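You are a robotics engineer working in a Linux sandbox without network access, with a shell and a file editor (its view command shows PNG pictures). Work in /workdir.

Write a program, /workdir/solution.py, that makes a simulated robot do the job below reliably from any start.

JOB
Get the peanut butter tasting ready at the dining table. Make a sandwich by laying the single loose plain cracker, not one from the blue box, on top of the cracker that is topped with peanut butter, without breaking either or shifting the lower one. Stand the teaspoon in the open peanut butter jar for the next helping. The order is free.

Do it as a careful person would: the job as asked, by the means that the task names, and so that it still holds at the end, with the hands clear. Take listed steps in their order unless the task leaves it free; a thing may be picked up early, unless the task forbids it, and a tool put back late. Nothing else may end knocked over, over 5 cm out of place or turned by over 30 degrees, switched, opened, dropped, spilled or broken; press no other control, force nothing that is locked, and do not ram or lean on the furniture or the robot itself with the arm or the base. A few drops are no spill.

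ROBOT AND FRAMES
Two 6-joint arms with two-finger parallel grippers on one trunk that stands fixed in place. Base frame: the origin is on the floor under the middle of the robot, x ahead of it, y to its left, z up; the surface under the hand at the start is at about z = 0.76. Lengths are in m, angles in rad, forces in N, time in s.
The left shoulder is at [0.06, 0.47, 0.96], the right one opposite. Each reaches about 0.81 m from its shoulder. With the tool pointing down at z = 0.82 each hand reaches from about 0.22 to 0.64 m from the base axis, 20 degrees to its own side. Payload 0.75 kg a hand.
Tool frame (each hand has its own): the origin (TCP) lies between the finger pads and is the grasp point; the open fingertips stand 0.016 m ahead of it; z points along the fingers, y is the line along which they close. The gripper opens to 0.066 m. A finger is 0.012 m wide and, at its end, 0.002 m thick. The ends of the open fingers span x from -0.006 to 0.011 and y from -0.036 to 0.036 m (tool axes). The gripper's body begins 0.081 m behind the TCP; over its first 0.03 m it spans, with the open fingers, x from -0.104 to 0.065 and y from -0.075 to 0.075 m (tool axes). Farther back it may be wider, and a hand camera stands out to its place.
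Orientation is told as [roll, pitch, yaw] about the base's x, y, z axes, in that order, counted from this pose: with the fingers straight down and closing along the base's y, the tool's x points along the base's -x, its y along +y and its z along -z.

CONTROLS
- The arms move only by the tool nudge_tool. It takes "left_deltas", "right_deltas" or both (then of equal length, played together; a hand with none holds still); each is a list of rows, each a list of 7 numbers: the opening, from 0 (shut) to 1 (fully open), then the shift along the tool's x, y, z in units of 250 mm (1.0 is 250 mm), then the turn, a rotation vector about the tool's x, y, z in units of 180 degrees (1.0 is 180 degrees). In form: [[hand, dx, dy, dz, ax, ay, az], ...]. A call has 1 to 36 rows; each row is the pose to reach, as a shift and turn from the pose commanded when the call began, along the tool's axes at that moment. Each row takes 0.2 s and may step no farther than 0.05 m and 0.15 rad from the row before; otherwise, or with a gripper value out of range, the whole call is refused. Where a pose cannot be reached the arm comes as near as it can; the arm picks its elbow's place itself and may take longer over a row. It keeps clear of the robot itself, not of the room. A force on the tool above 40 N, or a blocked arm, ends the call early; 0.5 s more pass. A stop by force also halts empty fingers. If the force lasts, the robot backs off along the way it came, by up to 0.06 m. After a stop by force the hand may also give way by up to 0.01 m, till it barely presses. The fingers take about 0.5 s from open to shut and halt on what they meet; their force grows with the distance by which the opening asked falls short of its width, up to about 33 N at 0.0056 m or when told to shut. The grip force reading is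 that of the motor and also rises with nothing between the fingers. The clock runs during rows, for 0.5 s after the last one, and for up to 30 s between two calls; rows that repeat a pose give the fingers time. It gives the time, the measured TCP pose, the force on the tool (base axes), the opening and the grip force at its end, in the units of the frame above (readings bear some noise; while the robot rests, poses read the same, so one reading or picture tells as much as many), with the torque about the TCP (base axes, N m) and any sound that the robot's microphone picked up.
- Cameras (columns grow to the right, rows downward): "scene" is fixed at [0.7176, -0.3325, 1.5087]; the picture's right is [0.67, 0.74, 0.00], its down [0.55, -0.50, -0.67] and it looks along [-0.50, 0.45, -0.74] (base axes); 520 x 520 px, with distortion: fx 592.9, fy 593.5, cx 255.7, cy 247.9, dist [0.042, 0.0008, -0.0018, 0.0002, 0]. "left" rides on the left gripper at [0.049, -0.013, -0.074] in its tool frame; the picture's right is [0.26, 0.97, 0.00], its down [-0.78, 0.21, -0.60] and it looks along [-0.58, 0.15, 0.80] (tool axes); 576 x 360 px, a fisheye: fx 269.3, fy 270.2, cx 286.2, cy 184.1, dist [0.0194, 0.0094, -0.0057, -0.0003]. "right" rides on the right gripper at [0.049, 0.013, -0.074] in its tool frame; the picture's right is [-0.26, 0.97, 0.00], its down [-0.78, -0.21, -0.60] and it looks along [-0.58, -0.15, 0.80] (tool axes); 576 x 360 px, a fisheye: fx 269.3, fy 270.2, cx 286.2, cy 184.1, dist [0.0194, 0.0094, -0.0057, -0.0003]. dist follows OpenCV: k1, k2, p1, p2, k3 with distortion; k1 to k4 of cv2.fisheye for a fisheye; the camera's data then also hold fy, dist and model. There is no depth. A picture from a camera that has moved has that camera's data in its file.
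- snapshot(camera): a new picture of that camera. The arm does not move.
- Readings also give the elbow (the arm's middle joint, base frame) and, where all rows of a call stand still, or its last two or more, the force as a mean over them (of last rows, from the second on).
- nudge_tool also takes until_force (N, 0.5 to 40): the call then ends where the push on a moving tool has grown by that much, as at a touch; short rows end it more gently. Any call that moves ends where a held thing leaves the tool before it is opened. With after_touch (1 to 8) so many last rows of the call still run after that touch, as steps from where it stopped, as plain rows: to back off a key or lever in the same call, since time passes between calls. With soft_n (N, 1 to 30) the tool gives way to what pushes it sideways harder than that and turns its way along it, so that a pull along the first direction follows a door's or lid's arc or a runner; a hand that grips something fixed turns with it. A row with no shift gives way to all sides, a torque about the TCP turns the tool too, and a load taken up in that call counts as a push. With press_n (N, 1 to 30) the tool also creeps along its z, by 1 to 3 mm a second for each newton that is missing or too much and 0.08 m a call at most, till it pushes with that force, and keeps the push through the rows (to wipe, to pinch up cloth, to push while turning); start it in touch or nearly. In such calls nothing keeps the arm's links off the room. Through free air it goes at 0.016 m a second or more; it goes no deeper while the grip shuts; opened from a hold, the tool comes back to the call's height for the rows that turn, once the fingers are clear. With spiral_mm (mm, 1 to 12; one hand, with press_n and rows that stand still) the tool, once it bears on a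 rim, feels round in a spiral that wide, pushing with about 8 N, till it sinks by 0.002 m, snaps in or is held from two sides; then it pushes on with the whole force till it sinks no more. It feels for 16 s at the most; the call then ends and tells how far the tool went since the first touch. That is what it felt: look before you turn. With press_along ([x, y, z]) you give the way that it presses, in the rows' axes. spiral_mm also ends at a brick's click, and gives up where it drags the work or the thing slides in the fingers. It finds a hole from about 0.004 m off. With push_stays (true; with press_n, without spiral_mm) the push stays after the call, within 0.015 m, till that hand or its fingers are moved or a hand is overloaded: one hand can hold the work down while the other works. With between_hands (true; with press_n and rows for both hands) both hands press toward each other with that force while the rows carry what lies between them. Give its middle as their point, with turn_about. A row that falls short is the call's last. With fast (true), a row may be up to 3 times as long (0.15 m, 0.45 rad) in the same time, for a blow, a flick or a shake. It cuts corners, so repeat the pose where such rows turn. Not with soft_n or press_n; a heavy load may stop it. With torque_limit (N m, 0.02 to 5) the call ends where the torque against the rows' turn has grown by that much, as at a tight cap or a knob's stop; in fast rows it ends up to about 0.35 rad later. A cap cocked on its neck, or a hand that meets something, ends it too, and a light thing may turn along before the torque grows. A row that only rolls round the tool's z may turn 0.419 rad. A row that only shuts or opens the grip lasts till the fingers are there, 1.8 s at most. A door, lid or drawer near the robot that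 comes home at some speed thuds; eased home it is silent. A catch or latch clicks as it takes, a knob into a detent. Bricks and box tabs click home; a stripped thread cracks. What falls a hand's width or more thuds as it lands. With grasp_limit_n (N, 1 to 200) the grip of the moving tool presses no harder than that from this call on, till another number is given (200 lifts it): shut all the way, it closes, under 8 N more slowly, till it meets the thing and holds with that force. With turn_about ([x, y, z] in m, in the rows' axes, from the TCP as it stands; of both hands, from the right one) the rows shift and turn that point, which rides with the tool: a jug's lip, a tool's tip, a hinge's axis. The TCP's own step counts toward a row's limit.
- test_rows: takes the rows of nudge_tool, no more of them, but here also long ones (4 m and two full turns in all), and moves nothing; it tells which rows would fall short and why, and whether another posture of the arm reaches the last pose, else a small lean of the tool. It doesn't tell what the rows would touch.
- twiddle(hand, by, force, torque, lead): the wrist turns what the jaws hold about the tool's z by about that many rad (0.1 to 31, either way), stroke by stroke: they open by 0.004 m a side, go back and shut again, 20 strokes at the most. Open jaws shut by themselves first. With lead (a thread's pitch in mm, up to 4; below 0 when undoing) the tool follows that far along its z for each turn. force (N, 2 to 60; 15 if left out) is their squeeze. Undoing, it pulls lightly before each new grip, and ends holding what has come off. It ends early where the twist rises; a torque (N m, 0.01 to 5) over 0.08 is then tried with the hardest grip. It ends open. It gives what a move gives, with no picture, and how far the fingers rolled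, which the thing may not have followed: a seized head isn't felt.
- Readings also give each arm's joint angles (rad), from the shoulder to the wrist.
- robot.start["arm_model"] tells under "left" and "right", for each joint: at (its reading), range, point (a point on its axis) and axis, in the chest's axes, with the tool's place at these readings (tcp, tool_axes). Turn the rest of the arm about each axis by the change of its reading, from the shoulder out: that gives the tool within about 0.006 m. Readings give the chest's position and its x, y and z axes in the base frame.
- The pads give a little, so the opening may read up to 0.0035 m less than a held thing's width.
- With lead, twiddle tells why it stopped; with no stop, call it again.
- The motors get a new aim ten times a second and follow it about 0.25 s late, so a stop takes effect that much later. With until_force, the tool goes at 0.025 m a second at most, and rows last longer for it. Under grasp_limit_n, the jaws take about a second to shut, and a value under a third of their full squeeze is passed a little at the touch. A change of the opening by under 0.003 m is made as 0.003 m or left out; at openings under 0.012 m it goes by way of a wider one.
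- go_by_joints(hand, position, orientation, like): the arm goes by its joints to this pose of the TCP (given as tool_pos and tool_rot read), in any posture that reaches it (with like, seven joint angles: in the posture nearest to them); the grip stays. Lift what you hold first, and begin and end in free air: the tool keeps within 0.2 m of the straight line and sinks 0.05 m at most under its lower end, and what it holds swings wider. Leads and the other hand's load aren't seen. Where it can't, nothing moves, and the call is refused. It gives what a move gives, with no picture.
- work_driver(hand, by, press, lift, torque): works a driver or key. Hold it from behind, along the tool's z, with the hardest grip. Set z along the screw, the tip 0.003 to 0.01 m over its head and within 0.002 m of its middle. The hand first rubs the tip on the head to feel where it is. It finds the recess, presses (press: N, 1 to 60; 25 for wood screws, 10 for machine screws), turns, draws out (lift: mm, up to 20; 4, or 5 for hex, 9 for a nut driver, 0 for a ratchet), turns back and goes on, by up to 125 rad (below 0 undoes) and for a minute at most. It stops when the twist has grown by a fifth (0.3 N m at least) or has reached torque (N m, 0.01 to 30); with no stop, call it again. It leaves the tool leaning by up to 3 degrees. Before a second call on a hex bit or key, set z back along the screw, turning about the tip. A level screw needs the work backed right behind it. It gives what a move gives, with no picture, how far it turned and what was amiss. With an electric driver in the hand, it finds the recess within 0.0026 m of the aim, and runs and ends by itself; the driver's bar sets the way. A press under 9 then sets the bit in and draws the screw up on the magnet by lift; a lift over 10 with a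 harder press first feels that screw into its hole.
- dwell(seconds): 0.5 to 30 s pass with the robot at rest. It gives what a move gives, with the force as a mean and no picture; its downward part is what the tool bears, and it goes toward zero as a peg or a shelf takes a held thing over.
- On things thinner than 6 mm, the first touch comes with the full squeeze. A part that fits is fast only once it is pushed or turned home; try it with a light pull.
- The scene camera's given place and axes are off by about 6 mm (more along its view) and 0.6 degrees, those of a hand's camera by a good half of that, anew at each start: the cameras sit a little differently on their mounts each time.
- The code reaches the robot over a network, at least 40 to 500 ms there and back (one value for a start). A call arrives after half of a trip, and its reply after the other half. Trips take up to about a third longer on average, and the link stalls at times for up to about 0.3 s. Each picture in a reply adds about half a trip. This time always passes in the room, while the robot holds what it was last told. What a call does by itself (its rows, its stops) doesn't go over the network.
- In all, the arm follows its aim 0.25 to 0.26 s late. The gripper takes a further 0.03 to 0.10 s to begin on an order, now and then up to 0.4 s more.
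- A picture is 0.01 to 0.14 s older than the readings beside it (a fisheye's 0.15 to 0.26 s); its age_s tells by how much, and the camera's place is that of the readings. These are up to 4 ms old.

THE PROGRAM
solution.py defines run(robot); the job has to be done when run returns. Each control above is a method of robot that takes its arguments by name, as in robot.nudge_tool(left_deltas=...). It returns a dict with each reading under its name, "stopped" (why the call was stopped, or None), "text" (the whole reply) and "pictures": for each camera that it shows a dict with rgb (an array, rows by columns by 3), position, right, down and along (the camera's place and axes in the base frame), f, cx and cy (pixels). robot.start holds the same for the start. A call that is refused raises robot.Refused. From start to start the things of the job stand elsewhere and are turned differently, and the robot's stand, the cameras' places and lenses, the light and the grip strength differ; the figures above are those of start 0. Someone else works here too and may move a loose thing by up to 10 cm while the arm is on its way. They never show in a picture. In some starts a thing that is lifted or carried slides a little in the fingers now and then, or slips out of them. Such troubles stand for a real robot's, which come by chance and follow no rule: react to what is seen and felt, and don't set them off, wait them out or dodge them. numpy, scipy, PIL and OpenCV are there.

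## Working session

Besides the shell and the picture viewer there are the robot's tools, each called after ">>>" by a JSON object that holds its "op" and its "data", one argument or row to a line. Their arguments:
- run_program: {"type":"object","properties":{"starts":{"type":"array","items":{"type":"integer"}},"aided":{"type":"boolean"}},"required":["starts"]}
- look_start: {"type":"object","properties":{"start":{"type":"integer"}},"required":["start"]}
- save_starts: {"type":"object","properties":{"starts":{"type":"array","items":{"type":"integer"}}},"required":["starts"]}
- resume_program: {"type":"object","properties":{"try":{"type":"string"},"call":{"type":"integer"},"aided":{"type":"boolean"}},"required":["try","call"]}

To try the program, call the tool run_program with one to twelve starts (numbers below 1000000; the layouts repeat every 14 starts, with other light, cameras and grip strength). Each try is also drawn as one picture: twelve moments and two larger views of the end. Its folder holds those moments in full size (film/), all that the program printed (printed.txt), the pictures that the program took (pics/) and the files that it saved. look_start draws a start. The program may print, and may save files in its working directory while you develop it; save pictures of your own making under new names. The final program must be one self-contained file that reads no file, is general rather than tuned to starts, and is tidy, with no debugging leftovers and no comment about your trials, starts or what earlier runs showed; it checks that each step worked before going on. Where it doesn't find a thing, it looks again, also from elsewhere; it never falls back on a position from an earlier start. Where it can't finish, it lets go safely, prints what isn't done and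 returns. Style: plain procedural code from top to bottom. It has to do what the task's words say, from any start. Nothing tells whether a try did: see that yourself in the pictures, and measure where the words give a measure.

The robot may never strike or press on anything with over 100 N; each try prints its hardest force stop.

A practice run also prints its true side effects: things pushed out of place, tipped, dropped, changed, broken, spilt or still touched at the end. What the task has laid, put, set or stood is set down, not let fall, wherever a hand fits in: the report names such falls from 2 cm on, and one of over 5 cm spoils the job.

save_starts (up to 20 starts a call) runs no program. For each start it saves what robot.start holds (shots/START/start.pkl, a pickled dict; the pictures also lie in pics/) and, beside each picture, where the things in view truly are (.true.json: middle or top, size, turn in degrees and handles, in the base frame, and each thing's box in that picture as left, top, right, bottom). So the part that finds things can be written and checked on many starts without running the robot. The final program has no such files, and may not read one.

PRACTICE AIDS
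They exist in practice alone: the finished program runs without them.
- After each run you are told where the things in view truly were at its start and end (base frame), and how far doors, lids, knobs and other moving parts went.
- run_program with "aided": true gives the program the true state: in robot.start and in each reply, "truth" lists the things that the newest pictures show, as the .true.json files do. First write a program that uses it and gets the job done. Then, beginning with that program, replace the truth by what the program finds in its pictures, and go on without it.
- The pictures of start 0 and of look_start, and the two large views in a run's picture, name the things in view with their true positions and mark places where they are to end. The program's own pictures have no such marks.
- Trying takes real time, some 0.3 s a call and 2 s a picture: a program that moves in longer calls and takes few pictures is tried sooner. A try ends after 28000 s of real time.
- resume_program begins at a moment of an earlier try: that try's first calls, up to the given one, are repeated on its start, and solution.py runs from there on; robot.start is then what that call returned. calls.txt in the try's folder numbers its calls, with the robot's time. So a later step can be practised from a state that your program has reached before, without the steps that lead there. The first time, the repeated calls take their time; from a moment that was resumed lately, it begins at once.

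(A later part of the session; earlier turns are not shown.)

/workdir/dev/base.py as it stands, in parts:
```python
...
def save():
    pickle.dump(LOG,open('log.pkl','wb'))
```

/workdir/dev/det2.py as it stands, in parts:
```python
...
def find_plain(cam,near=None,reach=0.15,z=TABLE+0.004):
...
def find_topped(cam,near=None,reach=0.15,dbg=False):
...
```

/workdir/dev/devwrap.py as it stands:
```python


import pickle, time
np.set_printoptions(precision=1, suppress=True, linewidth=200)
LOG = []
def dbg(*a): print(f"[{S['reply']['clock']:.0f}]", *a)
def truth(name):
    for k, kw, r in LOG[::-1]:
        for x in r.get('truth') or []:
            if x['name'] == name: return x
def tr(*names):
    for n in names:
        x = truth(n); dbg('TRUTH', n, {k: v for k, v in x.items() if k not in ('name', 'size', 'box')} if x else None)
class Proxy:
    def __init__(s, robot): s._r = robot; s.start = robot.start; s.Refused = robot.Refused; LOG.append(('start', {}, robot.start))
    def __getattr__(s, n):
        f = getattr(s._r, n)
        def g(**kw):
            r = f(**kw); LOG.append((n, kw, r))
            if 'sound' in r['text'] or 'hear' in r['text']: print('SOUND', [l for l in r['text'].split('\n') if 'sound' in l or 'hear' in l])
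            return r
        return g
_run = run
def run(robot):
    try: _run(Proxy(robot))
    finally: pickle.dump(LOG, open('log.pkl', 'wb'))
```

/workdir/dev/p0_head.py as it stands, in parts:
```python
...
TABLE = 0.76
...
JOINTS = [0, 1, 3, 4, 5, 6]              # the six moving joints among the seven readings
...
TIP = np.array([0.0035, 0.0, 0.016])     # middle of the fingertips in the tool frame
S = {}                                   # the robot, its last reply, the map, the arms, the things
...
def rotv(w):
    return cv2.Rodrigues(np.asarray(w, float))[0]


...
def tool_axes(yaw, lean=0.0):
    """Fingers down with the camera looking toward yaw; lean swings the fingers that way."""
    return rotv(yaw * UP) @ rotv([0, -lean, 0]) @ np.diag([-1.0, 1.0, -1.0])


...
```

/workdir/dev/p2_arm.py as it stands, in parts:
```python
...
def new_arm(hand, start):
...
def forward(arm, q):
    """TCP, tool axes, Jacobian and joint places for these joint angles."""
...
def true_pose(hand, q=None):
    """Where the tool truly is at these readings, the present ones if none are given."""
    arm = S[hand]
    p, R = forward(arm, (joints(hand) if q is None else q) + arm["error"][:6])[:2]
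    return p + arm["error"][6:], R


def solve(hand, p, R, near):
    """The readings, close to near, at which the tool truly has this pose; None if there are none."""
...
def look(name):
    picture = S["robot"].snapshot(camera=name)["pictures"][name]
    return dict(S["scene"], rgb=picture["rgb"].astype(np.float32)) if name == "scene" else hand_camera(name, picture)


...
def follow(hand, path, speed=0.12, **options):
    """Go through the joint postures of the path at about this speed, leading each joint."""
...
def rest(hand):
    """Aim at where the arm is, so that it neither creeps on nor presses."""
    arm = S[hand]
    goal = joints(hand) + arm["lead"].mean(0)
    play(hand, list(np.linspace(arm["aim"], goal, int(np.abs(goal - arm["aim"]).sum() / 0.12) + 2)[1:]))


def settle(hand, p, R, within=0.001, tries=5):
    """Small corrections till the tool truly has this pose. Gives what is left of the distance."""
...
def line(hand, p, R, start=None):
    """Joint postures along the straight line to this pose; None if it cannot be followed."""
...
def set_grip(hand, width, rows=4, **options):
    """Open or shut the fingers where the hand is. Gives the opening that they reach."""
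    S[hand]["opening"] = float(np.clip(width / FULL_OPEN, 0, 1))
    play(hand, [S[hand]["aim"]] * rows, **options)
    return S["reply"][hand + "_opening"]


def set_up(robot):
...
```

>>> {"op": "run_program", "data": {
  "starts": [0],
  "aided": true
}}

```text
start 0: the program ran to its end; ended at 76 s after 58 calls; force stops 0; side effects: none; picture: runs/006_start0/film.png
truly, at the start (base frame, m): plain cracker middle [0.316, -0.064, 0.762], turned -11.0 degrees; topped cracker middle [0.471, -0.136, 0.762], turned 169.0 degrees; teaspoon middle [0.282, 0.154, 0.767], turned -85.0 degrees; peanut butter jar middle [0.448, 0.139, 0.808], turned 26.0 degrees; mini pumpkin middle [0.39, -0.428, 0.957], turned -160.0 degrees; peanut butter dollop middle [0.47, -0.136, 0.769]; browning dial middle [0.37, -0.357, 0.809], turned to 100.0 degrees (shut 0.0, open 250.0); frozen button middle [0.443, -0.374, 0.837], slid to -0.0 (shut 0.0, open 0.002); reheat button middle [0.443, -0.374, 0.813], slid to -0.0 (shut 0.0, open 0.002); jar lid middle [0.599, 0.044, 0.77], turned 180.0 degrees; cancel button middle [0.443, -0.374, 0.789], slid to -0.0 (shut 0.0, open 0.002); toaster lever middle [0.392, -0.478, 0.865], slid to -0.0 (shut 0.0, open 0.06); silk flower bunch middle [0.374, -0.555, 1.049], turned 180.0 degrees; snack plate middle [0.565, 0.385, 0.77], turned 180.0 degrees
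truly, at the end (base frame, m): plain cracker middle [0.402, -0.066, 0.762], turned -10.0 degrees; topped cracker middle [0.467, -0.164, 0.762], turned 161.0 degrees; teaspoon middle [0.282, 0.154, 0.767], turned -85.0 degrees; peanut butter jar middle [0.448, 0.139, 0.808], turned 26.0 degrees; peanut butter dollop middle [0.465, -0.165, 0.767]; jar lid middle [0.599, 0.044, 0.77], turned 180.0 degrees; frozen button middle [0.443, -0.374, 0.837], slid to -0.0 (shut 0.0, open 0.002); reheat button middle [0.443, -0.374, 0.813], slid to -0.0 (shut 0.0, open 0.002); browning dial middle [0.37, -0.357, 0.809], turned to 100.0 degrees (shut 0.0, open 250.0); cancel button middle [0.443, -0.374, 0.789], slid to -0.0 (shut 0.0, open 0.002); tasting card middle [0.67, -0.018, 0.76], its own corners [[0.766, 0.028, 0.76], [0.597, 0.06, 0.76], [0.574, -0.064, 0.76], [0.743, -0.096, 0.76]], 100% lying open; pepper shaker cap middle [0.603, -0.382, 0.864], turned 180.0 degrees; pepper shaker middle [0.603, -0.382, 0.826], turned 180.0 degrees; salt shaker cap middle [0.663, -0.382, 0.864], turned 180.0 degrees; salt shaker middle [0.663, -0.382, 0.826], turned 180.0 degrees; mini pumpkin middle [0.39, -0.428, 0.957], turned -160.0 degrees
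truly, parts that move: browning dial turns from 0 (shut) to 250 (open) degrees: 100 at the start, 100 to 100 on the way, 100 at the end; frozen button slides from 0 (shut) to 2 (open) mm: -0 at the start, -0 to -0 on the way, -0 at the end; reheat button slides from 0 (shut) to 2 (open) mm: -0 at the start, -0 to -0 on the way, -0 at the end; cancel button slides from 0 (shut) to 2 (open) mm: -0 at the start, -0 to -0 on the way, -0 at the end; toaster lever slides from 0 (shut) to 60 (open) mm: -0 at the start, -0 to -0 on the way, -0 at the end
ker {'centre': [0.402, -0.066, 0.762], 'yaw': -10.0, 'tilt': 0, 'foot_top_z': [0.76, 0.764]}
[61] TRUTH topped cracker {'centre': [0.472, -0.136, 0.762], 'yaw': 170.0, 'tilt': 0, 'foot_top_z': [0.76, 0.764]}
[61] TRUTH peanut butter dollop {'centre': [0.471, -0.136, 0.768], 'corners': [[0.476, -0.154, 0.764], [0.488, -0.13, 0.769], [0.459, -0.122, 0.77], [0.452, -0.132, 0.767]], 'top_z': 0.774}
[62] 0.007 [ 468.  -134.7  769.4] [-4.1, -2.8, 7.4] 0.0
[62]    seen right 16 [ 0.  -0.1 -0.1] [0. 0. 0.] err [  9.6   1.7   9.5 -52.2   3.7 -16.7  -2.2   5.1  -0. ]
[62] TRUTH plain cracker {'centre': [0.402, -0.066, 0.762], 'yaw': -10.0, 'tilt': 0, 'foot_top_z': [0.76, 0.764]}
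[62] TRUTH topped cracker {'centre': [0.472, -0.136, 0.762], 'yaw': 170.0, 'tilt': 0, 'foot_top_z': [0.76, 0.764]}
[62] TRUTH peanut butter dollop {'centre': [0.471, -0.137, 0.768], 'corners': [[0.487, -0.148, 0.768], [0.491, -0.128, 0.768], [0.459, -0.121, 0.77], [0.456, -0.143, 0.766]], 'top_z': 0.774}
[64] 0.004 [ 468.6 -134.3  767.6] [-2.4, -1.7, 7.8] 0.0
[64]    seen right 15 [0.2 0.2 0.1] [ 0. -0.  0.] err [  9.6   1.6   9.  -52.    3.7 -16.9  -2.1   5.1  -0.1]
[64] TRUTH plain cracker {'centre': [0.402, -0.066, 0.762], 'yaw': -10.0, 'tilt': 0, 'foot_top_z': [0.76, 0.764]}
[64] TRUTH topped cracker {'centre': [0.472, -0.136, 0.762], 'yaw': 170.0, 'tilt': 0, 'foot_top_z': [0.76, 0.764]}
[64] TRUTH peanut butter dollop {'centre': [0.472, -0.136, 0.767], 'corners': [[0.488, -0.149, 0.768], [0.495, -0.125, 0.766], [0.459, -0.12, 0.77], [0.455, -0.144, 0.765]], 'top_z': 0.772}
[70]    settle [ 0.6 -1.3 -3.4] [-0.4  0.6 -0.4] [1.6, 0.1, -8.2]
[71]    settle [ 1.5 -0.5  1.2] [-0.3  0.1 -0.1] [8.6, 6.3, -5.7]
[72]    settle [0.8 1.1 1. ] [ 0.4 -0.  -0. ] [17.8, 15.4, -2.4]
[73]    settle [-0.5  0.5 -1.6] [ 0.1 -0.  -0.2] [5.6, 5.0, 1.1]
[74]    settle [ 0.5 -0.8 -1.6] [-0.  -0.1 -0. ] [5.2, 5.0, -0.7]
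[75]    settle [-0.8 -1.1 -0.5] [-0.1  0.2 -0.1] [-8.1, -4.7, -2.7]
[76]    seen right 16 [-0.8  0.4 -0.4] [-0.   0.2  0.2] err [ 11.1   4.6   8.7 -49.9   4.3 -19.6  -2.    5.    0.9]
[76] TRUTH plain cracker {'centre': [0.402, -0.066, 0.762], 'yaw': -10.0, 'tilt': 0, 'foot_top_z': [0.76, 0.764]}
[76] TRUTH topped cracker {'centre': [0.467, -0.164, 0.762], 'yaw': 161.0, 'tilt': 0, 'foot_top_z': [0.76, 0.764]}
[76] TRUTH peanut butter dollop {'centre': [0.465, -0.165, 0.767], 'corners': [[0.48, -0.183, 0.767], [0.491, -0.157, 0.767], [0.455, -0.146, 0.769], [0.448, -0.17, 0.765]], 'top_z': 0.772}
```

```bash
cd /workdir/runs/006_start0; grep -v dollop printed.txt | cut -c1-170 | head -62; cat /tmp/bash_jobs.1000/6963e0d38d08/stdout | tail -n +4
cat > /workdir/dev/mont.py <<'E'
import sys,glob
from PIL import Image, ImageDraw
d=sys.argv[1]; fs=sorted(glob.glob(d+'/pics/*.png'))
sel=sys.argv[2:]
if sel: fs=[f for f in fs if any(f.split('/')[-1].startswith(x) for x in sel)]
n=len(fs); cols=3 if n<=9 else 4; W=Image.new('RGB',(576*cols,360*((n+cols-1)//cols)))
for k,f in enumerate(fs):
    im=Image.open(f).convert('RGB')
    if im.size[1]>360: im=im.crop((0,160,520,520))
    ImageDraw.Draw(im).text((3,3),f.split('/')[-1],fill=(255,0,0)); W.paste(im,((k%cols)*576,(k//cols)*360))
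if cols==4: W=W.resize((W.size[0]*3//4,W.size[1]*3//4),Image.LANCZOS)
W.save('/workdir/pics/a.png')
E
ls pics | grep png | tr '\n' ' '
```

```text
[0]    seen left 35 [-2.4  1.6  1.1] [-0.9  2.4 -0.8] err [ -5.2   1.1   2.7  42.6  11.2 -20.4   1.4   1.8   0. ]
[0]    seen right 26 [ 0.4  0.5 -6.7] [-2.6 -1.7  1.9] err [ 12.5   9.7   2.9 -49.3  11.4 -23.7  -0.1   2.6   0.2]
[0] 149 [ 48.1  13.8 -72.6]
[0] (0.7666367888450623, np.float64(0.31400000000000006), np.float64(-0.065), np.float64(1.3962634015954636)) (0.8506799936294556, np.float64(0.467), np.float64(-0.135), 
[8]    settle [-1.6  2.7  1.8] [-0.5 -0.7  0.1] [9.1, -6.2, 5.4]
[13]    settle [ 0.2  0.2 -0.6] [ 0.   0.3 -0.1] [-8.4, -12.4, 2.8]
[14]    seen right 31 [ 0.1 -0.   1.3] [ 0.1 -0.1 -0.3] err [ 12.9   6.1   8.2 -50.3   7.8 -18.1   0.4   3.    1.3]
[14] (0.8461048007011414, np.float64(0.31300000000000006), np.float64(-0.065), np.float64(1.3962634015954636))
[16]    settle [2.  1.4 1.6] [ 0.4 -0.2 -0.1] [0.2, -1.5, 4.9]
[18]    settle [-0.2 -2.  -0.3] [-0.4  0.3 -0. ] [-0.8, -2.1, 2.7]
[18]    settle [-1.2 -0.   0.2] [-0.3  0.  -0. ] [-1.4, -3.1, 0.4]
[20]    settle [-1.2  0.5  0.2] [-0.1  0.1  0. ] [-2.0, -1.7, -0.6]
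[21]    settle [ 0.6  0.7 -1. ] [ 0.4 -0.3  0.2] [5.1, 10.6, -0.7]
[22]    settle [-0.2 -0.5 -1.1] [ 0. -0.  0.] [-0.8, -1.7, -2.9]
[22]    seen right 13 [ 0.6 -0.1  0. ] [-0.1  0.  -0.1] err [ 11.9   4.7   9.4 -51.1   9.2 -16.7   0.7   3.4   0.9]
[22] (0.2887119650840759, np.float64(0.29500000000000004), np.float64(-0.097), np.float64(1.4835298641951802))
[25]    settle [-1.5 -0.8 -3.8] [-0.5  0.4  0.1] [8.3, 13.8, -6.1]
[26]    settle [ 1.1 -1.  -1.4] [-0.3 -0.3 -0.2] [3.9, 7.0, -7.3]
[27]    settle [0.5 0.8 1.7] [ 0.3 -0.1 -0.2] [4.1, 5.6, -7.7]
[28]    settle [-0.9 -1.4 -0.3] [-0.4  0.4  0.3] [-8.4, -11.0, 2.5]
[29]    settle [ 0.9 -0.   0.1] [-0.1 -0.1  0.3] [0.5, -0.4, -2.5]
[31]    settle [ 0.1 -0.5  1.3] [ 0.2 -0.2 -0.1] [0.7, 0.6, 5.8]
[32]    settle [ 0.7  0.5 -0.2] [ 0.  -0.  -0.1] [-6.9, -12.0, 3.0]
[33]    seen right 12 [0.4 0.5 0.3] [ 0.  -0.1  0. ] err [ 11.5   4.8   6.8 -52.8  10.6 -15.9   0.4   3.6   0.8]
[33] (0.2845020592212677, np.float64(0.29700000000000004), np.float64(-0.066), np.float64(1.1344640137963142)) [295.6 -95.8 760.8]
[33] TRUTH plain cracker {'centre': [0.402, -0.066, 0.762], 'yaw': -10.0, 'tilt': 0, 'foot_top_z': [0.76, 0.764]}
[40] 0.0 26.0
[40]    seen right 19 [-0.2 -0.7 -0.9] [-0.1 -0.1  0. ] err [  9.8   5.1   8.7 -55.8   9.7 -16.   -0.3   3.9   0.5]
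[40] TRUTH plain cracker {'centre': [0.402, -0.066, 0.762], 'yaw': -10.0, 'tilt': 0, 'foot_top_z': [0.76, 0.764]}
[42]    settle [0.9 0.1 1.7] [ 0.4 -0.2 -0. ] [-1.3, 0.4, -8.6]
[43]    settle [0.7 0.8 3.3] [ 0.4 -0.3 -0.1] [-6.5, -12.0, 1.9]
[44]    settle [ 0.5  0.5 -0.3] [-0.2  0.1 -0.2] [-7.5, -12.8, 2.6]
[45]    seen right 29 [-0.1  0.4 -0.2] [ 0.  -0.1  0. ] err [ 10.1   4.2   9.8 -57.5   8.4 -15.4  -0.4   4.4   0.3]
[45] TRUTH plain cracker {'centre': [0.402, -0.066, 0.762], 'yaw': -10.0, 'tilt': 0, 'foot_top_z': [0.76, 0.764]}
[45] 0.0 26.1
[50]    settle [-2.1 -0.8 -3.2] [-0.1  0.4  0.3] [-15.6, -11.4, 1.2]
[51]    settle [-1.7 -0.9 -2.6] [0.1 0.5 0.1] [-2.4, -0.8, -7.4]
[52]    settle [ 0.   0.5 -0.7] [0.3 0.2 0.1] [12.5, 10.1, -5.5]
[53]    seen right 16 [-1.4  2.5  2.4] [ 0.4 -0.3  0. ] err [ 12.5  -2.8  12.2 -54.8   5.4 -14.3  -1.1   5.6  -0.3]
[53] TRUTH plain cracker {'centre': [0.402, -0.066, 0.762], 'yaw': -10.0, 'tilt': 0, 'foot_top_z': [0.76, 0.764]}
[53] TRUTH topped cracker {'centre': [0.471, -0.136, 0.762], 'yaw': 169.0, 'tilt': 0, 'foot_top_z': [0.76, 0.764]}
[56] 0.02 [ 464.6 -136.8  776. ] [-14.9, -11.6, 3.1] 0.0
[56]    seen right 14 [ 0.  -0.6 -1.2] [-0.1  0.1 -0.1] err [ 11.3   0.2  11.6 -54.6   4.9 -14.   -1.4   5.3  -0.2]
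[56] TRUTH plain cracker {'centre': [0.402, -0.066, 0.762], 'yaw': -10.0, 'tilt': 0, 'foot_top_z': [0.76, 0.764]}
[56] TRUTH topped cracker {'centre': [0.471, -0.136, 0.762], 'yaw': 169.0, 'tilt': 0, 'foot_top_z': [0.76, 0.764]}
[57] 0.016 [ 468.6 -133.2  778. ] [2.0, 0.8, -2.1] 0.0
[57]    seen right 16 [-0.  -0.6  0.1] [ 0.  0. -0.] err [ 10.1   0.6  11.2 -54.2   5.  -14.8  -1.9   5.2  -0. ]
[57] TRUTH plain cracker {'centre': [0.402, -0.066, 0.762], 'yaw': -10.0, 'tilt': 0, 'foot_top_z': [0.76, 0.764]}
[57] TRUTH topped cracker {'centre': [0.472, -0.135, 0.762], 'yaw': 170.0, 'tilt': 0, 'foot_top_z': [0.76, 0.764]}
[59] 0.013 [ 466.9 -133.3  774.3] [3.6, 2.4, 5.1] 0.0
[59]    seen right 18 [-0.   0.3  0. ] [ 0.1 -0.   0. ] err [ 10.2   1.3   9.9 -53.3   3.8 -16.   -2.2   5.1   0. ]
[59] TRUTH plain cracker {'centre': [0.402, -0.066, 0.762], 'yaw': -10.0, 'tilt': 0, 'foot_top_z': [0.76, 0.764]}
[59] TRUTH topped cracker {'centre': [0.472, -0.135, 0.762], 'yaw': 170.0, 'tilt': 0, 'foot_top_z': [0.76, 0.764]}
[61] 0.01 [ 466.9 -134.9  770.9] [-13.3, -8.9, 4.5] 0.0
[61]    seen right 16 [ 0.2 -0.   0.1] [ 0.  0. -0.] err [  9.7   1.4   9.6 -52.5   3.7 -16.3  -2.2   5.1  -0. ]
[61] TRUTH plain cracker {'centre': [0.402, -0.066, 0.762], 'yaw': -10.0, 'tilt': 0, 'foot_top_z': [0.76, 0.764]}
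[61] TRUTH topped cracker {'centre': [0.472, -0.136, 0.762], 'yaw': 170.0, 'tilt': 0, 'foot_top_z': [0.76, 0.764]}
[62] 0.007 [ 468.  -134.7  769.4] [-4.1, -2.8, 7.4] 0.0
[62]    seen right 16 [ 0.  -0.1 -0.1] [0. 0. 0.] err [  9.6   1.7   9.5 -52.2   3.7 -16.7  -2.2   5.1  -0. ]
[62] TRUTH plain cracker {'centre': [0.402, -0.066, 0.762], 'yaw': -10.0, 'tilt': 0, 'foot_top_z': [0.76, 0.764]}
[62] TRUTH topped cracker {'centre': [0.472, -0.136, 0.762], 'yaw': 170.0, 'tilt': 0, 'foot_top_z': [0.76, 0.764]}
[64] 0.004 [ 468.6 -134.3  767.6] [-2.4, -1.7, 7.8] 0.0
000_left.png 000_right.png 000_scene.png 007_right.png 016_right.png 028_right.png 031_right.png 037_right.png 043_right.png 044_scene.png 046_right.png 048_right.png 051_right.png 053_right.png 055_right.png 058_right.png 070_right.png 
```

```bash
cd /workdir; python3 dev/mont.py runs/006_start0 007 016 031 043 055 070; grep -n -m3 -B1 -A1 "0.402" runs/006_start0/printed.txt | head -3 | cut -c1-100; python3 - <<'E'
import pickle
L=pickle.load(open('/workdir/runs/006_start0/log.pkl','rb'))
prev=None
for i,(n,kw,r) in enumerate(L[:20]):
    c=[t['centre'] for t in r.get('truth',[]) if t['name']=='plain cracker']
    print(i,n,r.get('clock'),r.get('right_tool_pos'),c)
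print([ (len(kw['right_deltas']),r['clock'],r['text'].split('\n')[0]) for n,kw,r in L if 'grasp_limit_n' in kw])
E
```

```text
25-[33] (0.2845020592212677, np.float64(0.29700000000000004), np.float64(-0.066), np.float64(1.13446
26:[33] TRUTH plain cracker {'centre': [0.402, -0.066, 0.762], 'yaw': -10.0, 'tilt': 0, 'foot_top_z'
27-[40] 0.0 26.0
0 start 0.0 [0.2644, -0.1197, 1.0697] [[0.316, -0.064, 0.762]]
1 nudge_tool 8.4 [0.2647, -0.1195, 1.0706] [[0.316, -0.064, 0.762]]
2 nudge_tool 9.2 [0.2647, -0.1195, 1.0707] [[0.316, -0.064, 0.762]]
3 nudge_tool 13.4 [0.3182, -0.0626, 0.8407] [[0.316, -0.064, 0.762]]
4 nudge_tool 14.2 [0.3191, -0.0625, 0.8414] [[0.316, -0.064, 0.762]]
5 snapshot None None [[0.316, -0.064, 0.762]]
6 nudge_tool 16.5 [0.3194, -0.0617, 0.7963] [[0.402, -0.066, 0.762]]
7 nudge_tool 17.5 [0.3172, -0.0641, 0.7943] [[0.402, -0.066, 0.762]]
8 nudge_tool 18.5 [0.3157, -0.0627, 0.7943] [[0.402, -0.066, 0.762]]
9 nudge_tool 19.5 [0.3158, -0.0624, 0.7944] [[0.402, -0.066, 0.762]]
10 nudge_tool 20.6 [0.3188, -0.0619, 0.7935] [[0.402, -0.066, 0.762]]
11 nudge_tool 21.6 [0.3179, -0.0631, 0.7937] [[0.402, -0.066, 0.762]]
12 nudge_tool 22.4 [0.3181, -0.0636, 0.7937] [[0.402, -0.066, 0.762]]
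13 snapshot None None [[0.402, -0.066, 0.762]]
14 nudge_tool 24.6 [0.2977, -0.0946, 0.7909] [[0.402, -0.066, 0.762]]
15 nudge_tool 25.6 [0.2997, -0.0954, 0.7928] [[0.402, -0.066, 0.762]]
16 nudge_tool 26.6 [0.2995, -0.0937, 0.7958] [[0.402, -0.066, 0.762]]
17 nudge_tool 27.7 [0.2983, -0.0952, 0.7941] [[0.402, -0.066, 0.762]]
18 nudge_tool 28.7 [0.3, -0.0942, 0.7942] [[0.402, -0.066, 0.762]]
19 nudge_tool 29.5 [0.3, -0.094, 0.7943] [[0.402, -0.066, 0.762]]
[(8, 39.5, 'clock: 39.5')]
```

View /workdir/pics/a.png

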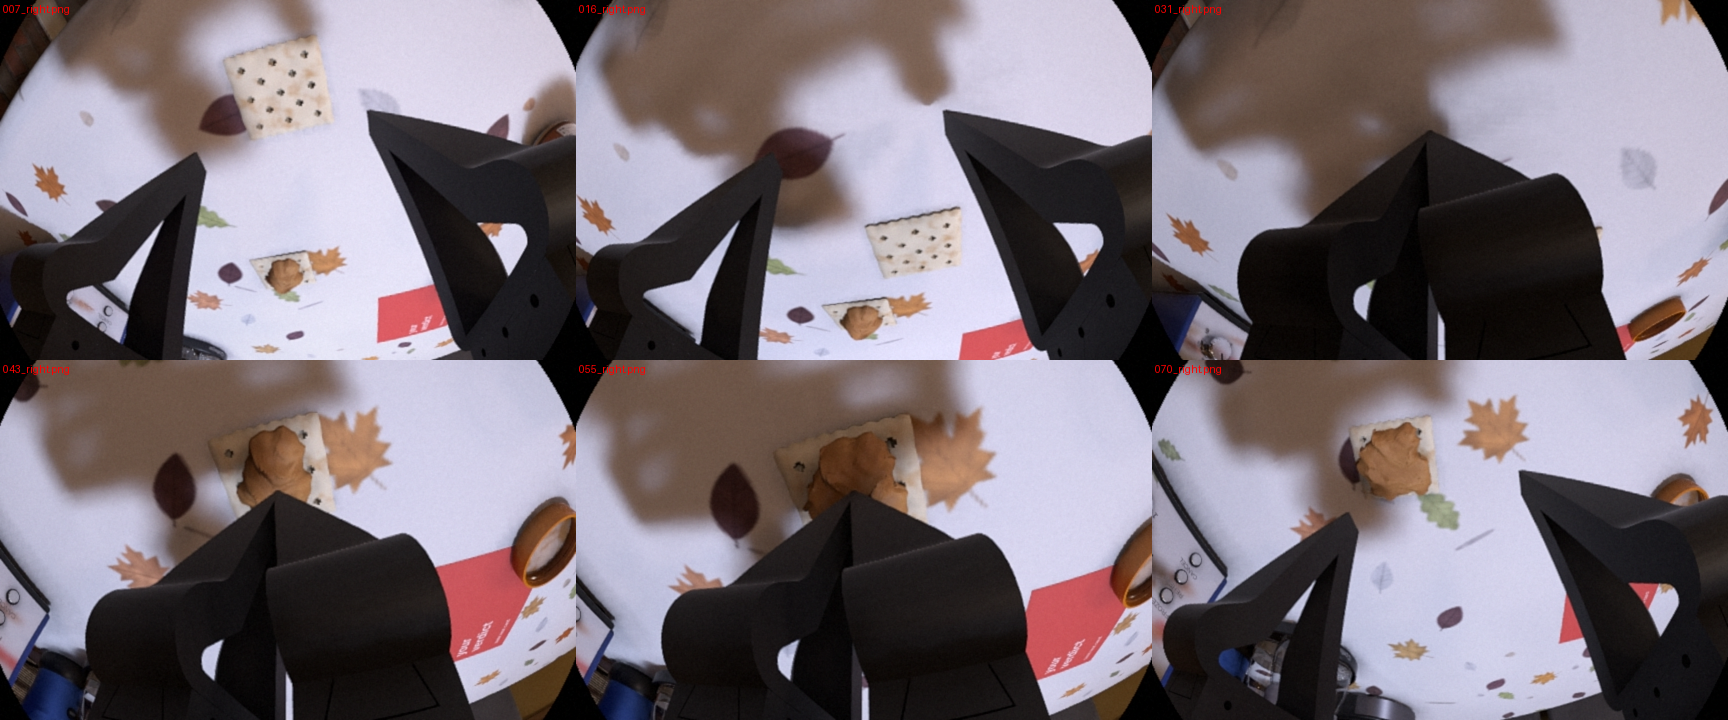

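```bash
cd /workdir/dev && cat > e3.py <<'E'
def goto(h,p,R,speed=0.12,within=0.0015):
    follow(h,line(h,p,R),speed); return settle(h,p,R,within,3)
def run(robot):
    cams=set_up(robot)
    pl=find_plain(cams[0]); tp=find_topped(cams[0])
    goto('left',np.array([0.25,0.35,1.08]),tool_axes(0),within=0.02)
    h='right'
    for z in (0.06,0.02,0.02,0.02):
        yaw=(pl[3]+np.pi/4)%(np.pi/2)-np.pi/4; R=tool_axes(yaw)
        goto(h,np.array([pl[1],pl[2],TABLE+z])-R@TIP,R)
        c=look(h); old=pl; pl=find_plain(c,pl[1:3],0.15); dbg(np.array(pl)*1000)
        if z<0.03 and np.hypot(old[1]-pl[1],old[2]-pl[2])<0.003: break
    goto(h,np.array([pl[1],pl[2],TABLE+0.001])-R@TIP,R,speed=0.03)
    c=look(h); dbg(np.array(find_plain(c,pl[1:3],0.06))*1000,(true_pose(h)[0]+R@TIP)*1000); tr('plain cracker')
    dbg(set_grip(h,0,rows=2,grasp_limit_n=4),S['reply'][h+'_grip_force']); look(h); tr('plain cracker')
    goto(h,np.array([pl[1],pl[2],TABLE+0.035])-R@TIP,R,speed=0.05); look(h); tr('plain cracker'); dbg(S['reply'][h+'_opening'],S['reply'][h+'_grip_force'],(true_pose(h)[0]+R@TIP)*1000)
    yaw=(tp[3]+np.pi/4)%(np.pi/2)-np.pi/4; R=tool_axes(yaw)
    goto(h,np.array([tp[1],tp[2],TABLE+0.035])-R@TIP,R); look(h); look('scene'); tr('plain cracker','topped cracker')
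    for z in (0.018,0.014,0.011,0.008,0.005,0.002):
        p=np.array([tp[1],tp[2],TABLE+z])-R@TIP
        follow(h,line(h,p,R),0.02); dbg(z,(true_pose(h)[0]+R@TIP)*1000,S['reply'][h+'_contact_force'],S['reply'][h+'_opening']); look(h); tr('plain cracker','topped cracker'); dbg(truth('peanut butter dollop')['top_z'])
    rest(h); set_grip(h,0.066)
    goto(h,np.array([tp[1],tp[2],TABLE+0.08])-R@TIP,R,speed=0.05); look(h); tr('plain cracker','topped cracker','peanut butter dollop'); print('\n'*5+' '*1500)
E
cat p0_head.py p1_map.py p2_arm.py det2.py e3.py devwrap.py > ../solution.py
```

```text
(no output)
```

>>> {"op": "run_program", "data": {
  "starts": [0],
  "aided": true
}}

```text
start 0: the program ran to its end; ended at 68 s after 52 calls; force stops 0; side effects: none; picture: runs/007_start0/film.png
truly, at the start (base frame, m): plain cracker middle [0.316, -0.064, 0.762], turned -11.0 degrees; topped cracker middle [0.471, -0.136, 0.762], turned 169.0 degrees; teaspoon middle [0.282, 0.154, 0.767], turned -85.0 degrees; peanut butter jar middle [0.448, 0.139, 0.808], turned 26.0 degrees; mini pumpkin middle [0.39, -0.428, 0.957], turned -160.0 degrees; peanut butter dollop middle [0.47, -0.136, 0.769]; browning dial middle [0.37, -0.357, 0.809], turned to 100.0 degrees (shut 0.0, open 250.0); frozen button middle [0.443, -0.374, 0.837], slid to -0.0 (shut 0.0, open 0.002); reheat button middle [0.443, -0.374, 0.813], slid to -0.0 (shut 0.0, open 0.002); jar lid middle [0.599, 0.044, 0.77], turned 180.0 degrees; cancel button middle [0.443, -0.374, 0.789], slid to -0.0 (shut 0.0, open 0.002); toaster lever middle [0.392, -0.478, 0.865], slid to -0.0 (shut 0.0, open 0.06); silk flower bunch middle [0.374, -0.555, 1.049], turned 180.0 degrees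; snack plate middle [0.565, 0.385, 0.77], turned 180.0 degrees
truly, at the end (base frame, m): plain cracker middle [0.371, -0.034, 0.762], turned -12.0 degrees; topped cracker middle [0.474, -0.107, 0.762], turned 157.0 degrees; teaspoon middle [0.282, 0.154, 0.767], turned -85.0 degrees; peanut butter jar middle [0.448, 0.139, 0.808], turned 26.0 degrees; peanut butter dollop middle [0.473, -0.107, 0.767]; jar lid middle [0.599, 0.044, 0.77], turned 180.0 degrees; frozen button middle [0.443, -0.374, 0.837], slid to -0.0 (shut 0.0, open 0.002); reheat button middle [0.443, -0.374, 0.813], slid to -0.0 (shut 0.0, open 0.002); tasting card middle [0.67, -0.018, 0.76], its own corners [[0.766, 0.028, 0.76], [0.597, 0.06, 0.76], [0.574, -0.064, 0.76], [0.743, -0.096, 0.76]], 100% lying open; browning dial middle [0.37, -0.357, 0.809], turned to 100.0 degrees (shut 0.0, open 250.0); cancel button middle [0.443, -0.374, 0.789], slid to -0.0 (shut 0.0, open 0.002); pepper shaker cap middle [0.603, -0.382, 0.864], turned 180.0 degrees; pepper shaker middle [0.603, -0.382, 0.826], turned 180.0 degrees; salt shaker cap middle [0.663, -0.382, 0.864], turned 180.0 degrees; salt shaker middle [0.663, -0.382, 0.826], turned 180.0 degrees; mini pumpkin middle [0.39, -0.428, 0.957], turned -160.0 degrees
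truly, parts that move: browning dial turns from 0 (shut) to 250 (open) degrees: 100 at the start, 100 to 100 on the way, 100 at the end; frozen button slides from 0 (shut) to 2 (open) mm: -0 at the start, -0 to -0 on the way, -0 at the end; reheat button slides from 0 (shut) to 2 (open) mm: -0 at the start, -0 to -0 on the way, -0 at the end; cancel button slides from 0 (shut) to 2 (open) mm: -0 at the start, -0 to -0 on the way, -0 at the end; toaster lever slides from 0 (shut) to 60 (open) mm: -0 at the start, -0 to -0 on the way, -0 at the end
4, 0.762], 'yaw': -12.0, 'tilt': 0, 'foot_top_z': [0.76, 0.764]}
[58] TRUTH topped cracker {'centre': [0.471, -0.136, 0.762], 'yaw': 169.0, 'tilt': 0, 'foot_top_z': [0.76, 0.764]}
[58] 0.771
[64]    settle [ 1.5 -0.5 -2.2] [-0.1  0.3 -0.4] [0.3, -0.1, -7.1]
[64]    settle [ 0.8 -1.4  1. ] [-0.2 -0.1 -0.1] [18.9, 14.4, -2.3]
[66]    settle [-0.9  1.  -3.5] [ 0.2  0.2 -0.1] [1.3, 1.4, 5.1]
[67]    settle [ 0.8  0.7 -0. ] [ 0.1 -0.2 -0.2] [13.0, 10.2, -3.6]
[67]    seen right 17 [-0.7  0.6 -0.4] [-0.   0.2  0.2] err [ 14.1   6.5   9.9 -51.5   1.  -16.9  -1.    3.8   2.3]
[67] TRUTH plain cracker {'centre': [0.371, -0.034, 0.762], 'yaw': -12.0, 'tilt': 0, 'foot_top_z': [0.76, 0.764]}
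[67] TRUTH topped cracker {'centre': [0.474, -0.107, 0.762], 'yaw': 157.0, 'tilt': 0, 'foot_top_z': [0.76, 0.764]}
[67] TRUTH peanut butter dollop {'centre': [0.473, -0.107, 0.767], 'corners': [[0.485, -0.126, 0.768], [0.501, -0.099, 0.766], [0.46, -0.089, 0.77], [0.454, -0.112, 0.766]], 'top_z': 0.772}
```

```bash
cd /workdir; d=$(ls -d runs/* | tail -1); echo $d; grep -v -e settle -e seen $d/printed.txt | cut -c1-150 | sed "s/TRUTH//; s/'//g; s/foot_top_z/z/" | grep '\S'; ls $d/pics | grep png | tr '\n' ' '; cat /tmp/bash_jobs.1000/6963e0d38d08/stdout | tail -n +4
```

```text
runs/007_start0
[14] [ 840.8  313.   -65.  1396.3]
[18] [ 572.1  364.   -52.  1396.3]
[22] [ 739.4  368.   -34.  1396.3]
[27] [ 829.5  368.   -34.  1396.3]
[30] [ 812.1  368.   -34.  1396.3] [369.7 -33.1 763.5]
[30]  plain cracker {centre: [0.371, -0.034, 0.762], yaw: -12.0, tilt: 0, z: [0.76, 0.764]}
[36] 0.0 6.2
[36]  plain cracker {centre: [0.371, -0.034, 0.762], yaw: -12.0, tilt: 0, z: [0.76, 0.764]}
[41]  plain cracker {centre: [0.371, -0.034, 0.762], yaw: -12.0, tilt: 0, z: [0.76, 0.764]}
[41] 0.0 6.3 [368.6 -34.4 794.1]
[46]  plain cracker {centre: [0.371, -0.034, 0.762], yaw: -12.0, tilt: 0, z: [0.76, 0.764]}
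[46]  topped cracker {centre: [0.471, -0.136, 0.762], yaw: 169.0, tilt: 0, z: [0.76, 0.764]}
[49] 0.018 [ 466.1 -135.1  778.7] [2.3, 2.3, 4.9] 0.0
[49]  plain cracker {centre: [0.371, -0.034, 0.762], yaw: -12.0, tilt: 0, z: [0.76, 0.764]}
[49]  topped cracker {centre: [0.471, -0.136, 0.762], yaw: 169.0, tilt: 0, z: [0.76, 0.764]}
[49] 0.776
[51] 0.014 [ 467.7 -134.9  774.3] [-15.5, -12.1, 3.2] 0.0
[51]  plain cracker {centre: [0.371, -0.034, 0.762], yaw: -12.0, tilt: 0, z: [0.76, 0.764]}
[51]  topped cracker {centre: [0.471, -0.136, 0.762], yaw: 169.0, tilt: 0, z: [0.76, 0.764]}
[51] 0.776
[52] 0.011 [ 467.5 -133.6  771.4] [10.8, 7.6, 0.0] 0.0
[52]  plain cracker {centre: [0.371, -0.034, 0.762], yaw: -12.0, tilt: 0, z: [0.76, 0.764]}
[52]  topped cracker {centre: [0.471, -0.136, 0.762], yaw: 169.0, tilt: 0, z: [0.76, 0.764]}
[52] 0.776
[54] 0.008 [ 468.  -135.6  768. ] [7.6, 6.8, 6.2] 0.0
[54]  plain cracker {centre: [0.371, -0.034, 0.762], yaw: -12.0, tilt: 0, z: [0.76, 0.764]}
[54]  topped cracker {centre: [0.471, -0.136, 0.762], yaw: 169.0, tilt: 0, z: [0.76, 0.764]}
[54] 0.773
[56] 0.005 [ 468.5 -135.2  768.1] [-14.4, -12.6, 4.1] 0.0
[56]  plain cracker {centre: [0.371, -0.034, 0.762], yaw: -12.0, tilt: 0, z: [0.76, 0.764]}
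[56]  topped cracker {centre: [0.471, -0.136, 0.762], yaw: 169.0, tilt: 0, z: [0.76, 0.764]}
[56] 0.773
[58] 0.002 [ 468.1 -134.   766.8] [0.9, -1.1, 9.1] 0.0
[58]  plain cracker {centre: [0.371, -0.034, 0.762], yaw: -12.0, tilt: 0, z: [0.76, 0.764]}
[58]  topped cracker {centre: [0.471, -0.136, 0.762], yaw: 169.0, tilt: 0, z: [0.76, 0.764]}
[58] 0.771
[67]  plain cracker {centre: [0.371, -0.034, 0.762], yaw: -12.0, tilt: 0, z: [0.76, 0.764]}
[67]  topped cracker {centre: [0.474, -0.107, 0.762], yaw: 157.0, tilt: 0, z: [0.76, 0.764]}
[67]  peanut butter dollop {centre: [0.473, -0.107, 0.767], corners: [[0.485, -0.126, 0.768], [0.501, -0.099, 0.766], [0.46, -0.089, 0.77], [
000_left.png 000_right.png 000_scene.png 007_right.png 011_right.png 015_right.png 021_right.png 024_right.png 027_right.png 033_right.png 038_right.png 039_scene.png 041_right.png 043_right.png 046_right.png 048_right.png 050_right.png 053_right.png 062_right.png 
```

```bash
cd /workdir/dev; grep -e settle -e seen ../runs/007_start0/printed.txt | cut -c1-150 | sed -n 6,26p; cat > a12.py <<'E'
exec(open('p0_head.py').read()); exec(open('p1_map.py').read()); exec(open('p2_arm.py').read())
import pickle,sys
np.set_printoptions(precision=0, suppress=True, linewidth=200)
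L=pickle.load(open(sys.argv[1]+'/log.pkl','rb')); h='right'
arm=new_arm(h,L[0][2]); S[h]=arm; aim=arm['at'].copy(); qp=aim
for k,(n,kw,r) in enumerate(L):
    if n!='nudge_tool' or h+'_deltas' not in kw: continue
    row=np.array(kw[h+'_deltas'][-1]); p,R=forward(arm,aim)[:2]
    aim=solve(h,p+R@row[1:4]*.25,R@rotv(row[4:]*np.pi),aim); q=np.array(r[h+'_joint angles'])[JOINTS]
    if int(sys.argv[2])<=k<=int(sys.argv[3]): print(k,r['clock'],len(kw[h+'_deltas']),'moved',(q-qp)*1000,'lag',(aim-q)*1000,r[h+'_tool_pos'][2],r[h+'_contact_force'][2])
    qp=q
E
python3 a12.py ../runs/007_start0 3 50; kill -- -$(cat /tmp/bash_jobs.1000/6963e0d38d08/pid) 2>/dev/null
```

```text
[16]    settle [1.9 1.4 2.8] [ 0.6 -0.4 -0.1] [1.9, 1.7, 4.9]
[17]    settle [ 0.2  0.4 -0.1] [ 0.1 -0.1 -0. ] [-1.8, -4.3, 2.8]
[18]    seen right 15 [ 0.4 -0.   0. ] [-0.1  0.  -0.1] err [ 12.8   3.9  10.1 -51.7  10.  -15.6   0.9   3.7   0.8]
[21]    settle [-0.8  0.1  0.2] [-0.2  0.1  0.2] [-11.6, -14.1, 1.9]
[22]    seen right 13 [-0.2  0.2 -0.1] [-0.1 -0.  -0. ] err [ 14.4   3.7  10.4 -52.6  10.5 -13.1   1.4   3.6   0.6]
[24]    settle [-3.2  1.2 -1.2] [-0.1  0.3  0. ] [-11.0, -16.7, 2.3]
[25]    settle [-0.8 -0.5 -1.2] [-0.3  0.1  0.1] [-1.7, 0.8, -4.3]
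[26]    settle [-0.3 -0.1 -0.7] [-0.1  0.1  0. ] [-0.9, 0.1, -4.6]
[27]    seen right 17 [-0.7  0.3 -1.2] [-0. -0. -0.] err [ 17.6   8.6   7.7 -52.9   8.1  -9.6   1.7   2.5   1.3]
[29]    settle [-0.6  0.2 -0.7] [-0.4  0.2  0.1] [-5.6, -6.7, 4.9]
[30]    seen right 12 [-0.1 -0.4  0.2] [-0.  -0.   0.1] err [ 17.    8.9   7.7 -53.2   8.1 -10.9   1.4   2.3   1.7]
[36]    seen right 18 [0.1 0.1 1.2] [ 0.1 -0.1 -0. ] err [ 17.3   8.9   5.2 -53.9   7.  -10.3   1.    1.7   2.3]
[38]    settle [-1.  -2.6 -5.1] [-0.7  0.4 -0.2] [12.5, 17.1, -6.9]
[39]    settle [ 1.4  1.3 -0.3] [ 0.5 -0.4  0. ] [9.1, 11.7, -4.7]
[40]    settle [ 0.9 -0.  -0.3] [ 0.1 -0.2  0.2] [-3.6, -4.2, -3.1]
[41]    seen right 22 [-0.1 -0.2 -0. ] [-0. -0.  0.] err [ 17.1   8.2   5.2 -54.4   7.5 -10.4   0.8   1.7   1.9]
[45]    settle [-1.7 -0.8 -1.3] [-0.1  0.4  0. ] [-14.3, -10.4, 0.2]
[46]    settle [0.6 1.2 0.1] [ 0.3 -0.1  0.1] [5.2, 5.3, -1.4]
[46]    seen right 16 [-0.7  0.8  0.3] [ 0.2 -0.1 -0.1] err [ 14.5   3.6  10.5 -53.4   3.1 -11.2  -0.4   3.6   1.3]
[49]    seen right 16 [-0.2  0.4  0.5] [ 0.1 -0.1  0.1] err [ 14.4   2.7  10.3 -53.5   1.6 -12.5  -0.8   3.9   1.3]
[51]    seen right 18 [-0.4 -0.4 -0.7] [-0.1  0.1  0. ] err [ 13.9   4.2  10.7 -53.4   1.8 -13.7  -1.1   3.9   1.4]
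3 13.2 18 moved [ -56.  403.  161.   55. -597.  154.] lag [-1.  4.  1.  1. -9.  9.] 0.8408 2.8
4 14.1 1 moved [ 0.  0. -2. -4.  0.  2.] lag [ 1. -9.  4.  2. -2. -1.] 0.8415 -0.8
6 16.3 4 moved [   2.   63.   33.    0. -107.   -2.] lag [ 5. 11.  7. -2. -3.  1.] 0.8021 4.9
7 17.3 2 moved [2. 6. 0. 0. 4. 0.] lag [ 4.  9.  3. -2.  7.  1.] 0.7994 2.8
8 18.1 1 moved [ 1.  0.  0. -3.  5.  2.] lag [ 0. -7.  2.  1. -4. -1.] 0.7995 -0.2
10 21.2 9 moved [ -69.  118. -229.    3.  110.  -75.] lag [-3.  8. -0. -1.  1. -4.] 0.7999 1.9
11 22.0 1 moved [ 0.  0.  0. -1.  3.  0.] lag [ 1. -8.  3. -1. -4.  2.] 0.8 -0.2
13 24.2 4 moved [  17.   58. -108.    5.   47.   17.] lag [-1.  6. -1.  0.  0.  4.] 0.7992 2.3
14 25.2 2 moved [-4.  0.  0. -4.  0. -4.] lag [ -4. -26.   3.  -6.  -7.  -4.] 0.7994 -4.3
15 26.2 2 moved [-1.  0. -2.  2.  0.  0.] lag [ -4. -28.   5.   1.  -8.   1.] 0.7999 -4.6
16 27.0 1 moved [ 0. -2. -5. -2.  6.  0.] lag [-1. -8.  8. -1. -9.  1.] 0.8015 0.1
18 29.3 5 moved [  0.  37.   2.   0. -33.  -1.] lag [ -3.   1.  16.  -1. -18.   1.] 0.7817 4.9
19 30.1 1 moved [ -2.   0. -11.  -1.   7.   0.] lag [  1. -12.  17.  -2. -14.   1.] 0.7843 0.7
21 35.7 2 moved [ 0.  0. -1.  3.  1. -6.] lag [  1. -12.  18.  -5. -15.   7.] 0.785 0.1
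23 38.3 7 moved [  0. -49.   5.  -2.  58.  11.] lag [ -1. -36.  11.   0.  -3.   1.] 0.8098 -6.9
24 39.3 2 moved [  0.  -9.   0.   2. -16.  -5.] lag [ -1. -33.  -4.   2.  -2.  -3.] 0.8143 -4.7
25 40.3 2 moved [ 0.  0.  0. -2.  7. -2.] lag [ -1. -14.  -5.   0.   4.   2.] 0.8144 -3.1
26 41.1 1 moved [ 0.  0.  2.  0. -2.  0.] lag [ -1. -15.   2.  -2.   0.  -1.] 0.814 -1.1
28 44.6 11 moved [-267.  -19.   38.    6.   -8. -267.] lag [-3.  3. -8. -5. -0. -1.] 0.814 0.2
29 45.6 2 moved [ 0.  0. -5.  1. -7. -2.] lag [ -1. -15.  -6. -10.  -1.   6.] 0.8157 -1.4
30 46.4 1 moved [ 0. -2.  0.  2.  3.  0.] lag [ -1. -13.   3.  -6.  -3.   2.] 0.8157 -2.2
33 49.1 7 moved [ -2.  30.   7.  -3. -26.   0.] lag [ -1.   5.  11. -13.  -7.   2.] 0.7988 4.9
35 50.9 3 moved [ 0. 14. -9. -7. -2.  0.] lag [ -2.   0.  12.  -8. -14.   2.] 0.7929 3.2
37 52.5 2 moved [  0.   2.   4.   7. -15.   0.] lag [ -2. -17.  16.  -3. -10.   7.] 0.7915 0.0
39 54.2 3 moved [ -2.   0.  15.  -2. -18.   0.] lag [  1.   6.   5. -11.   3.   8.] 0.7872 6.2
41 55.8 2 moved [  0.   5. -12.  -2.  11.   2.] lag [  3.   9.  -3. -11.  -1.   8.] 0.7878 4.1
43 57.5 3 moved [ 2.  3.  0.  0. -4.  0.] lag [ 2. 15. 12. -6. -6.  4.] 0.7864 9.1
45 58.9 1 moved [-2.  0.  0.  2.  2.  0.] lag [  1. -10.   3.  -8.  -4.   3.] 0.7863 -0.4
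46 60.7 4 moved [ 0. -1.  0.  2.  3. -2.] lag [  1.  -9.   3. -10.  -7.   5.] 0.7866 -1.6
47 63.5 11 moved [   0. -100.  -63.   -2.  170.    5.] lag [  3. -43.   7.  -8.  -6.   1.] 0.8575 -7.1
48 64.5 2 moved [  2. -12.  11.  -7.  -4.  -1.] lag [  3. -37.  11.  -6.  -7.  -3.] 0.8609 -2.3
49 65.5 2 moved [ 2.  7.  3. 10. -9.  0.] lag [ 2.  7.  4. -7.  0.  1.] 0.8564 5.1
50 66.6 2 moved [ 0. -4. -5. -7.  4.  3.] lag [ -1. -39.   6.  -6.  -2.  -2.] 0.8592 -3.6
```

```bash
cd /workdir/dev; cat > a13.py <<'E'
exec(open('p0_head.py').read()); exec(open('p1_map.py').read()); exec(open('p2_arm.py').read())
import pickle,sys
np.set_printoptions(precision=2, suppress=True, linewidth=200)
rows=[]
for d in ('006','007'):
  L=pickle.load(open(f'../runs/{d}_start0/log.pkl','rb')); h='right'
  arm=new_arm(h,L[0][2]); S[h]=arm; aim=arm['at'].copy(); qp=aim
  for k,(n,kw,r) in enumerate(L):
    if n!='nudge_tool' or h+'_deltas' not in kw: continue
    row=np.array(kw[h+'_deltas'][-1]); p,R=forward(arm,aim)[:2]
    aim=solve(h,p+R@row[1:4]*.25,R@rotv(row[4:]*np.pi),aim); q=np.array(r[h+'_joint angles'])[JOINTS]
    J=forward(arm,q)[2]; tau=-J.T@np.r_[r[h+'_contact_force'],r[h+'_ft_torque']]
    rows.append(np.r_[(aim-q)*1000,tau,(q-qp)*1000,int(d),k]); qp=q
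rows=np.array(rows)
import PIL.Image, PIL.ImageDraw
W=PIL.Image.new('RGB',(1500,800),'white'); D=PIL.ImageDraw.Draw(W)
for j in range(6):
    x,y,m=rows[:,j],rows[:,6+j],rows[:,12+j]; a=np.polyfit(x,y,1); print(j,'kp',a[0]*1000,'off',a[1],'res',np.std(y-np.polyval(a,x)),'range',y.min(),y.max())
    ox,oy=250+500*(j%3),200+400*(j//3); sx=230/np.abs(x).max(); sy=180/np.abs(y).max()
    D.line([ox-240,oy,ox+240,oy],fill='gray'); D.line([ox,oy-190,ox,oy+190],fill='gray'); D.text((ox-240,oy-190),f'j{j} xmax {np.abs(x).max():.0f} ymax {np.abs(y).max():.2f}',fill='black')
    for u,v,w in zip(x,y,m): D.ellipse([ox+u*sx-3,oy-v*sy-3,ox+u*sx+3,oy-v*sy+3],fill='red' if w>2.5 else 'blue' if w<-2.5 else 'gray')
W.save('../pics/a.png')
E
python3 a13.py
```

```text
0 kp 87.44829745040612 off -0.10389059683334428 res 0.34244786564978247 range -0.942901036145868 0.65862194676177
1 kp 56.31180574605198 off 0.20394307207079104 res 1.6066775551460182 range -3.9132314351858195 4.6433269118852865
2 kp 120.46240079569979 off -0.7874856217204734 res 3.017782564119021 range -5.505350561774269 5.831936784416656
3 kp 8.475501226059869 off 0.028065412543055068 res 0.13919441483605693 range -0.405592337635565 0.27226974340652776
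4 kp 42.98596112220299 off -0.042378673297241896 res 2.0082665610298056 range -3.628134191559244 4.605146209529385
5 kp 3.411478273115692 off -0.0024115291931174564 res 0.04080992769905534 range -0.10679701813570236 0.12455251535824126
```

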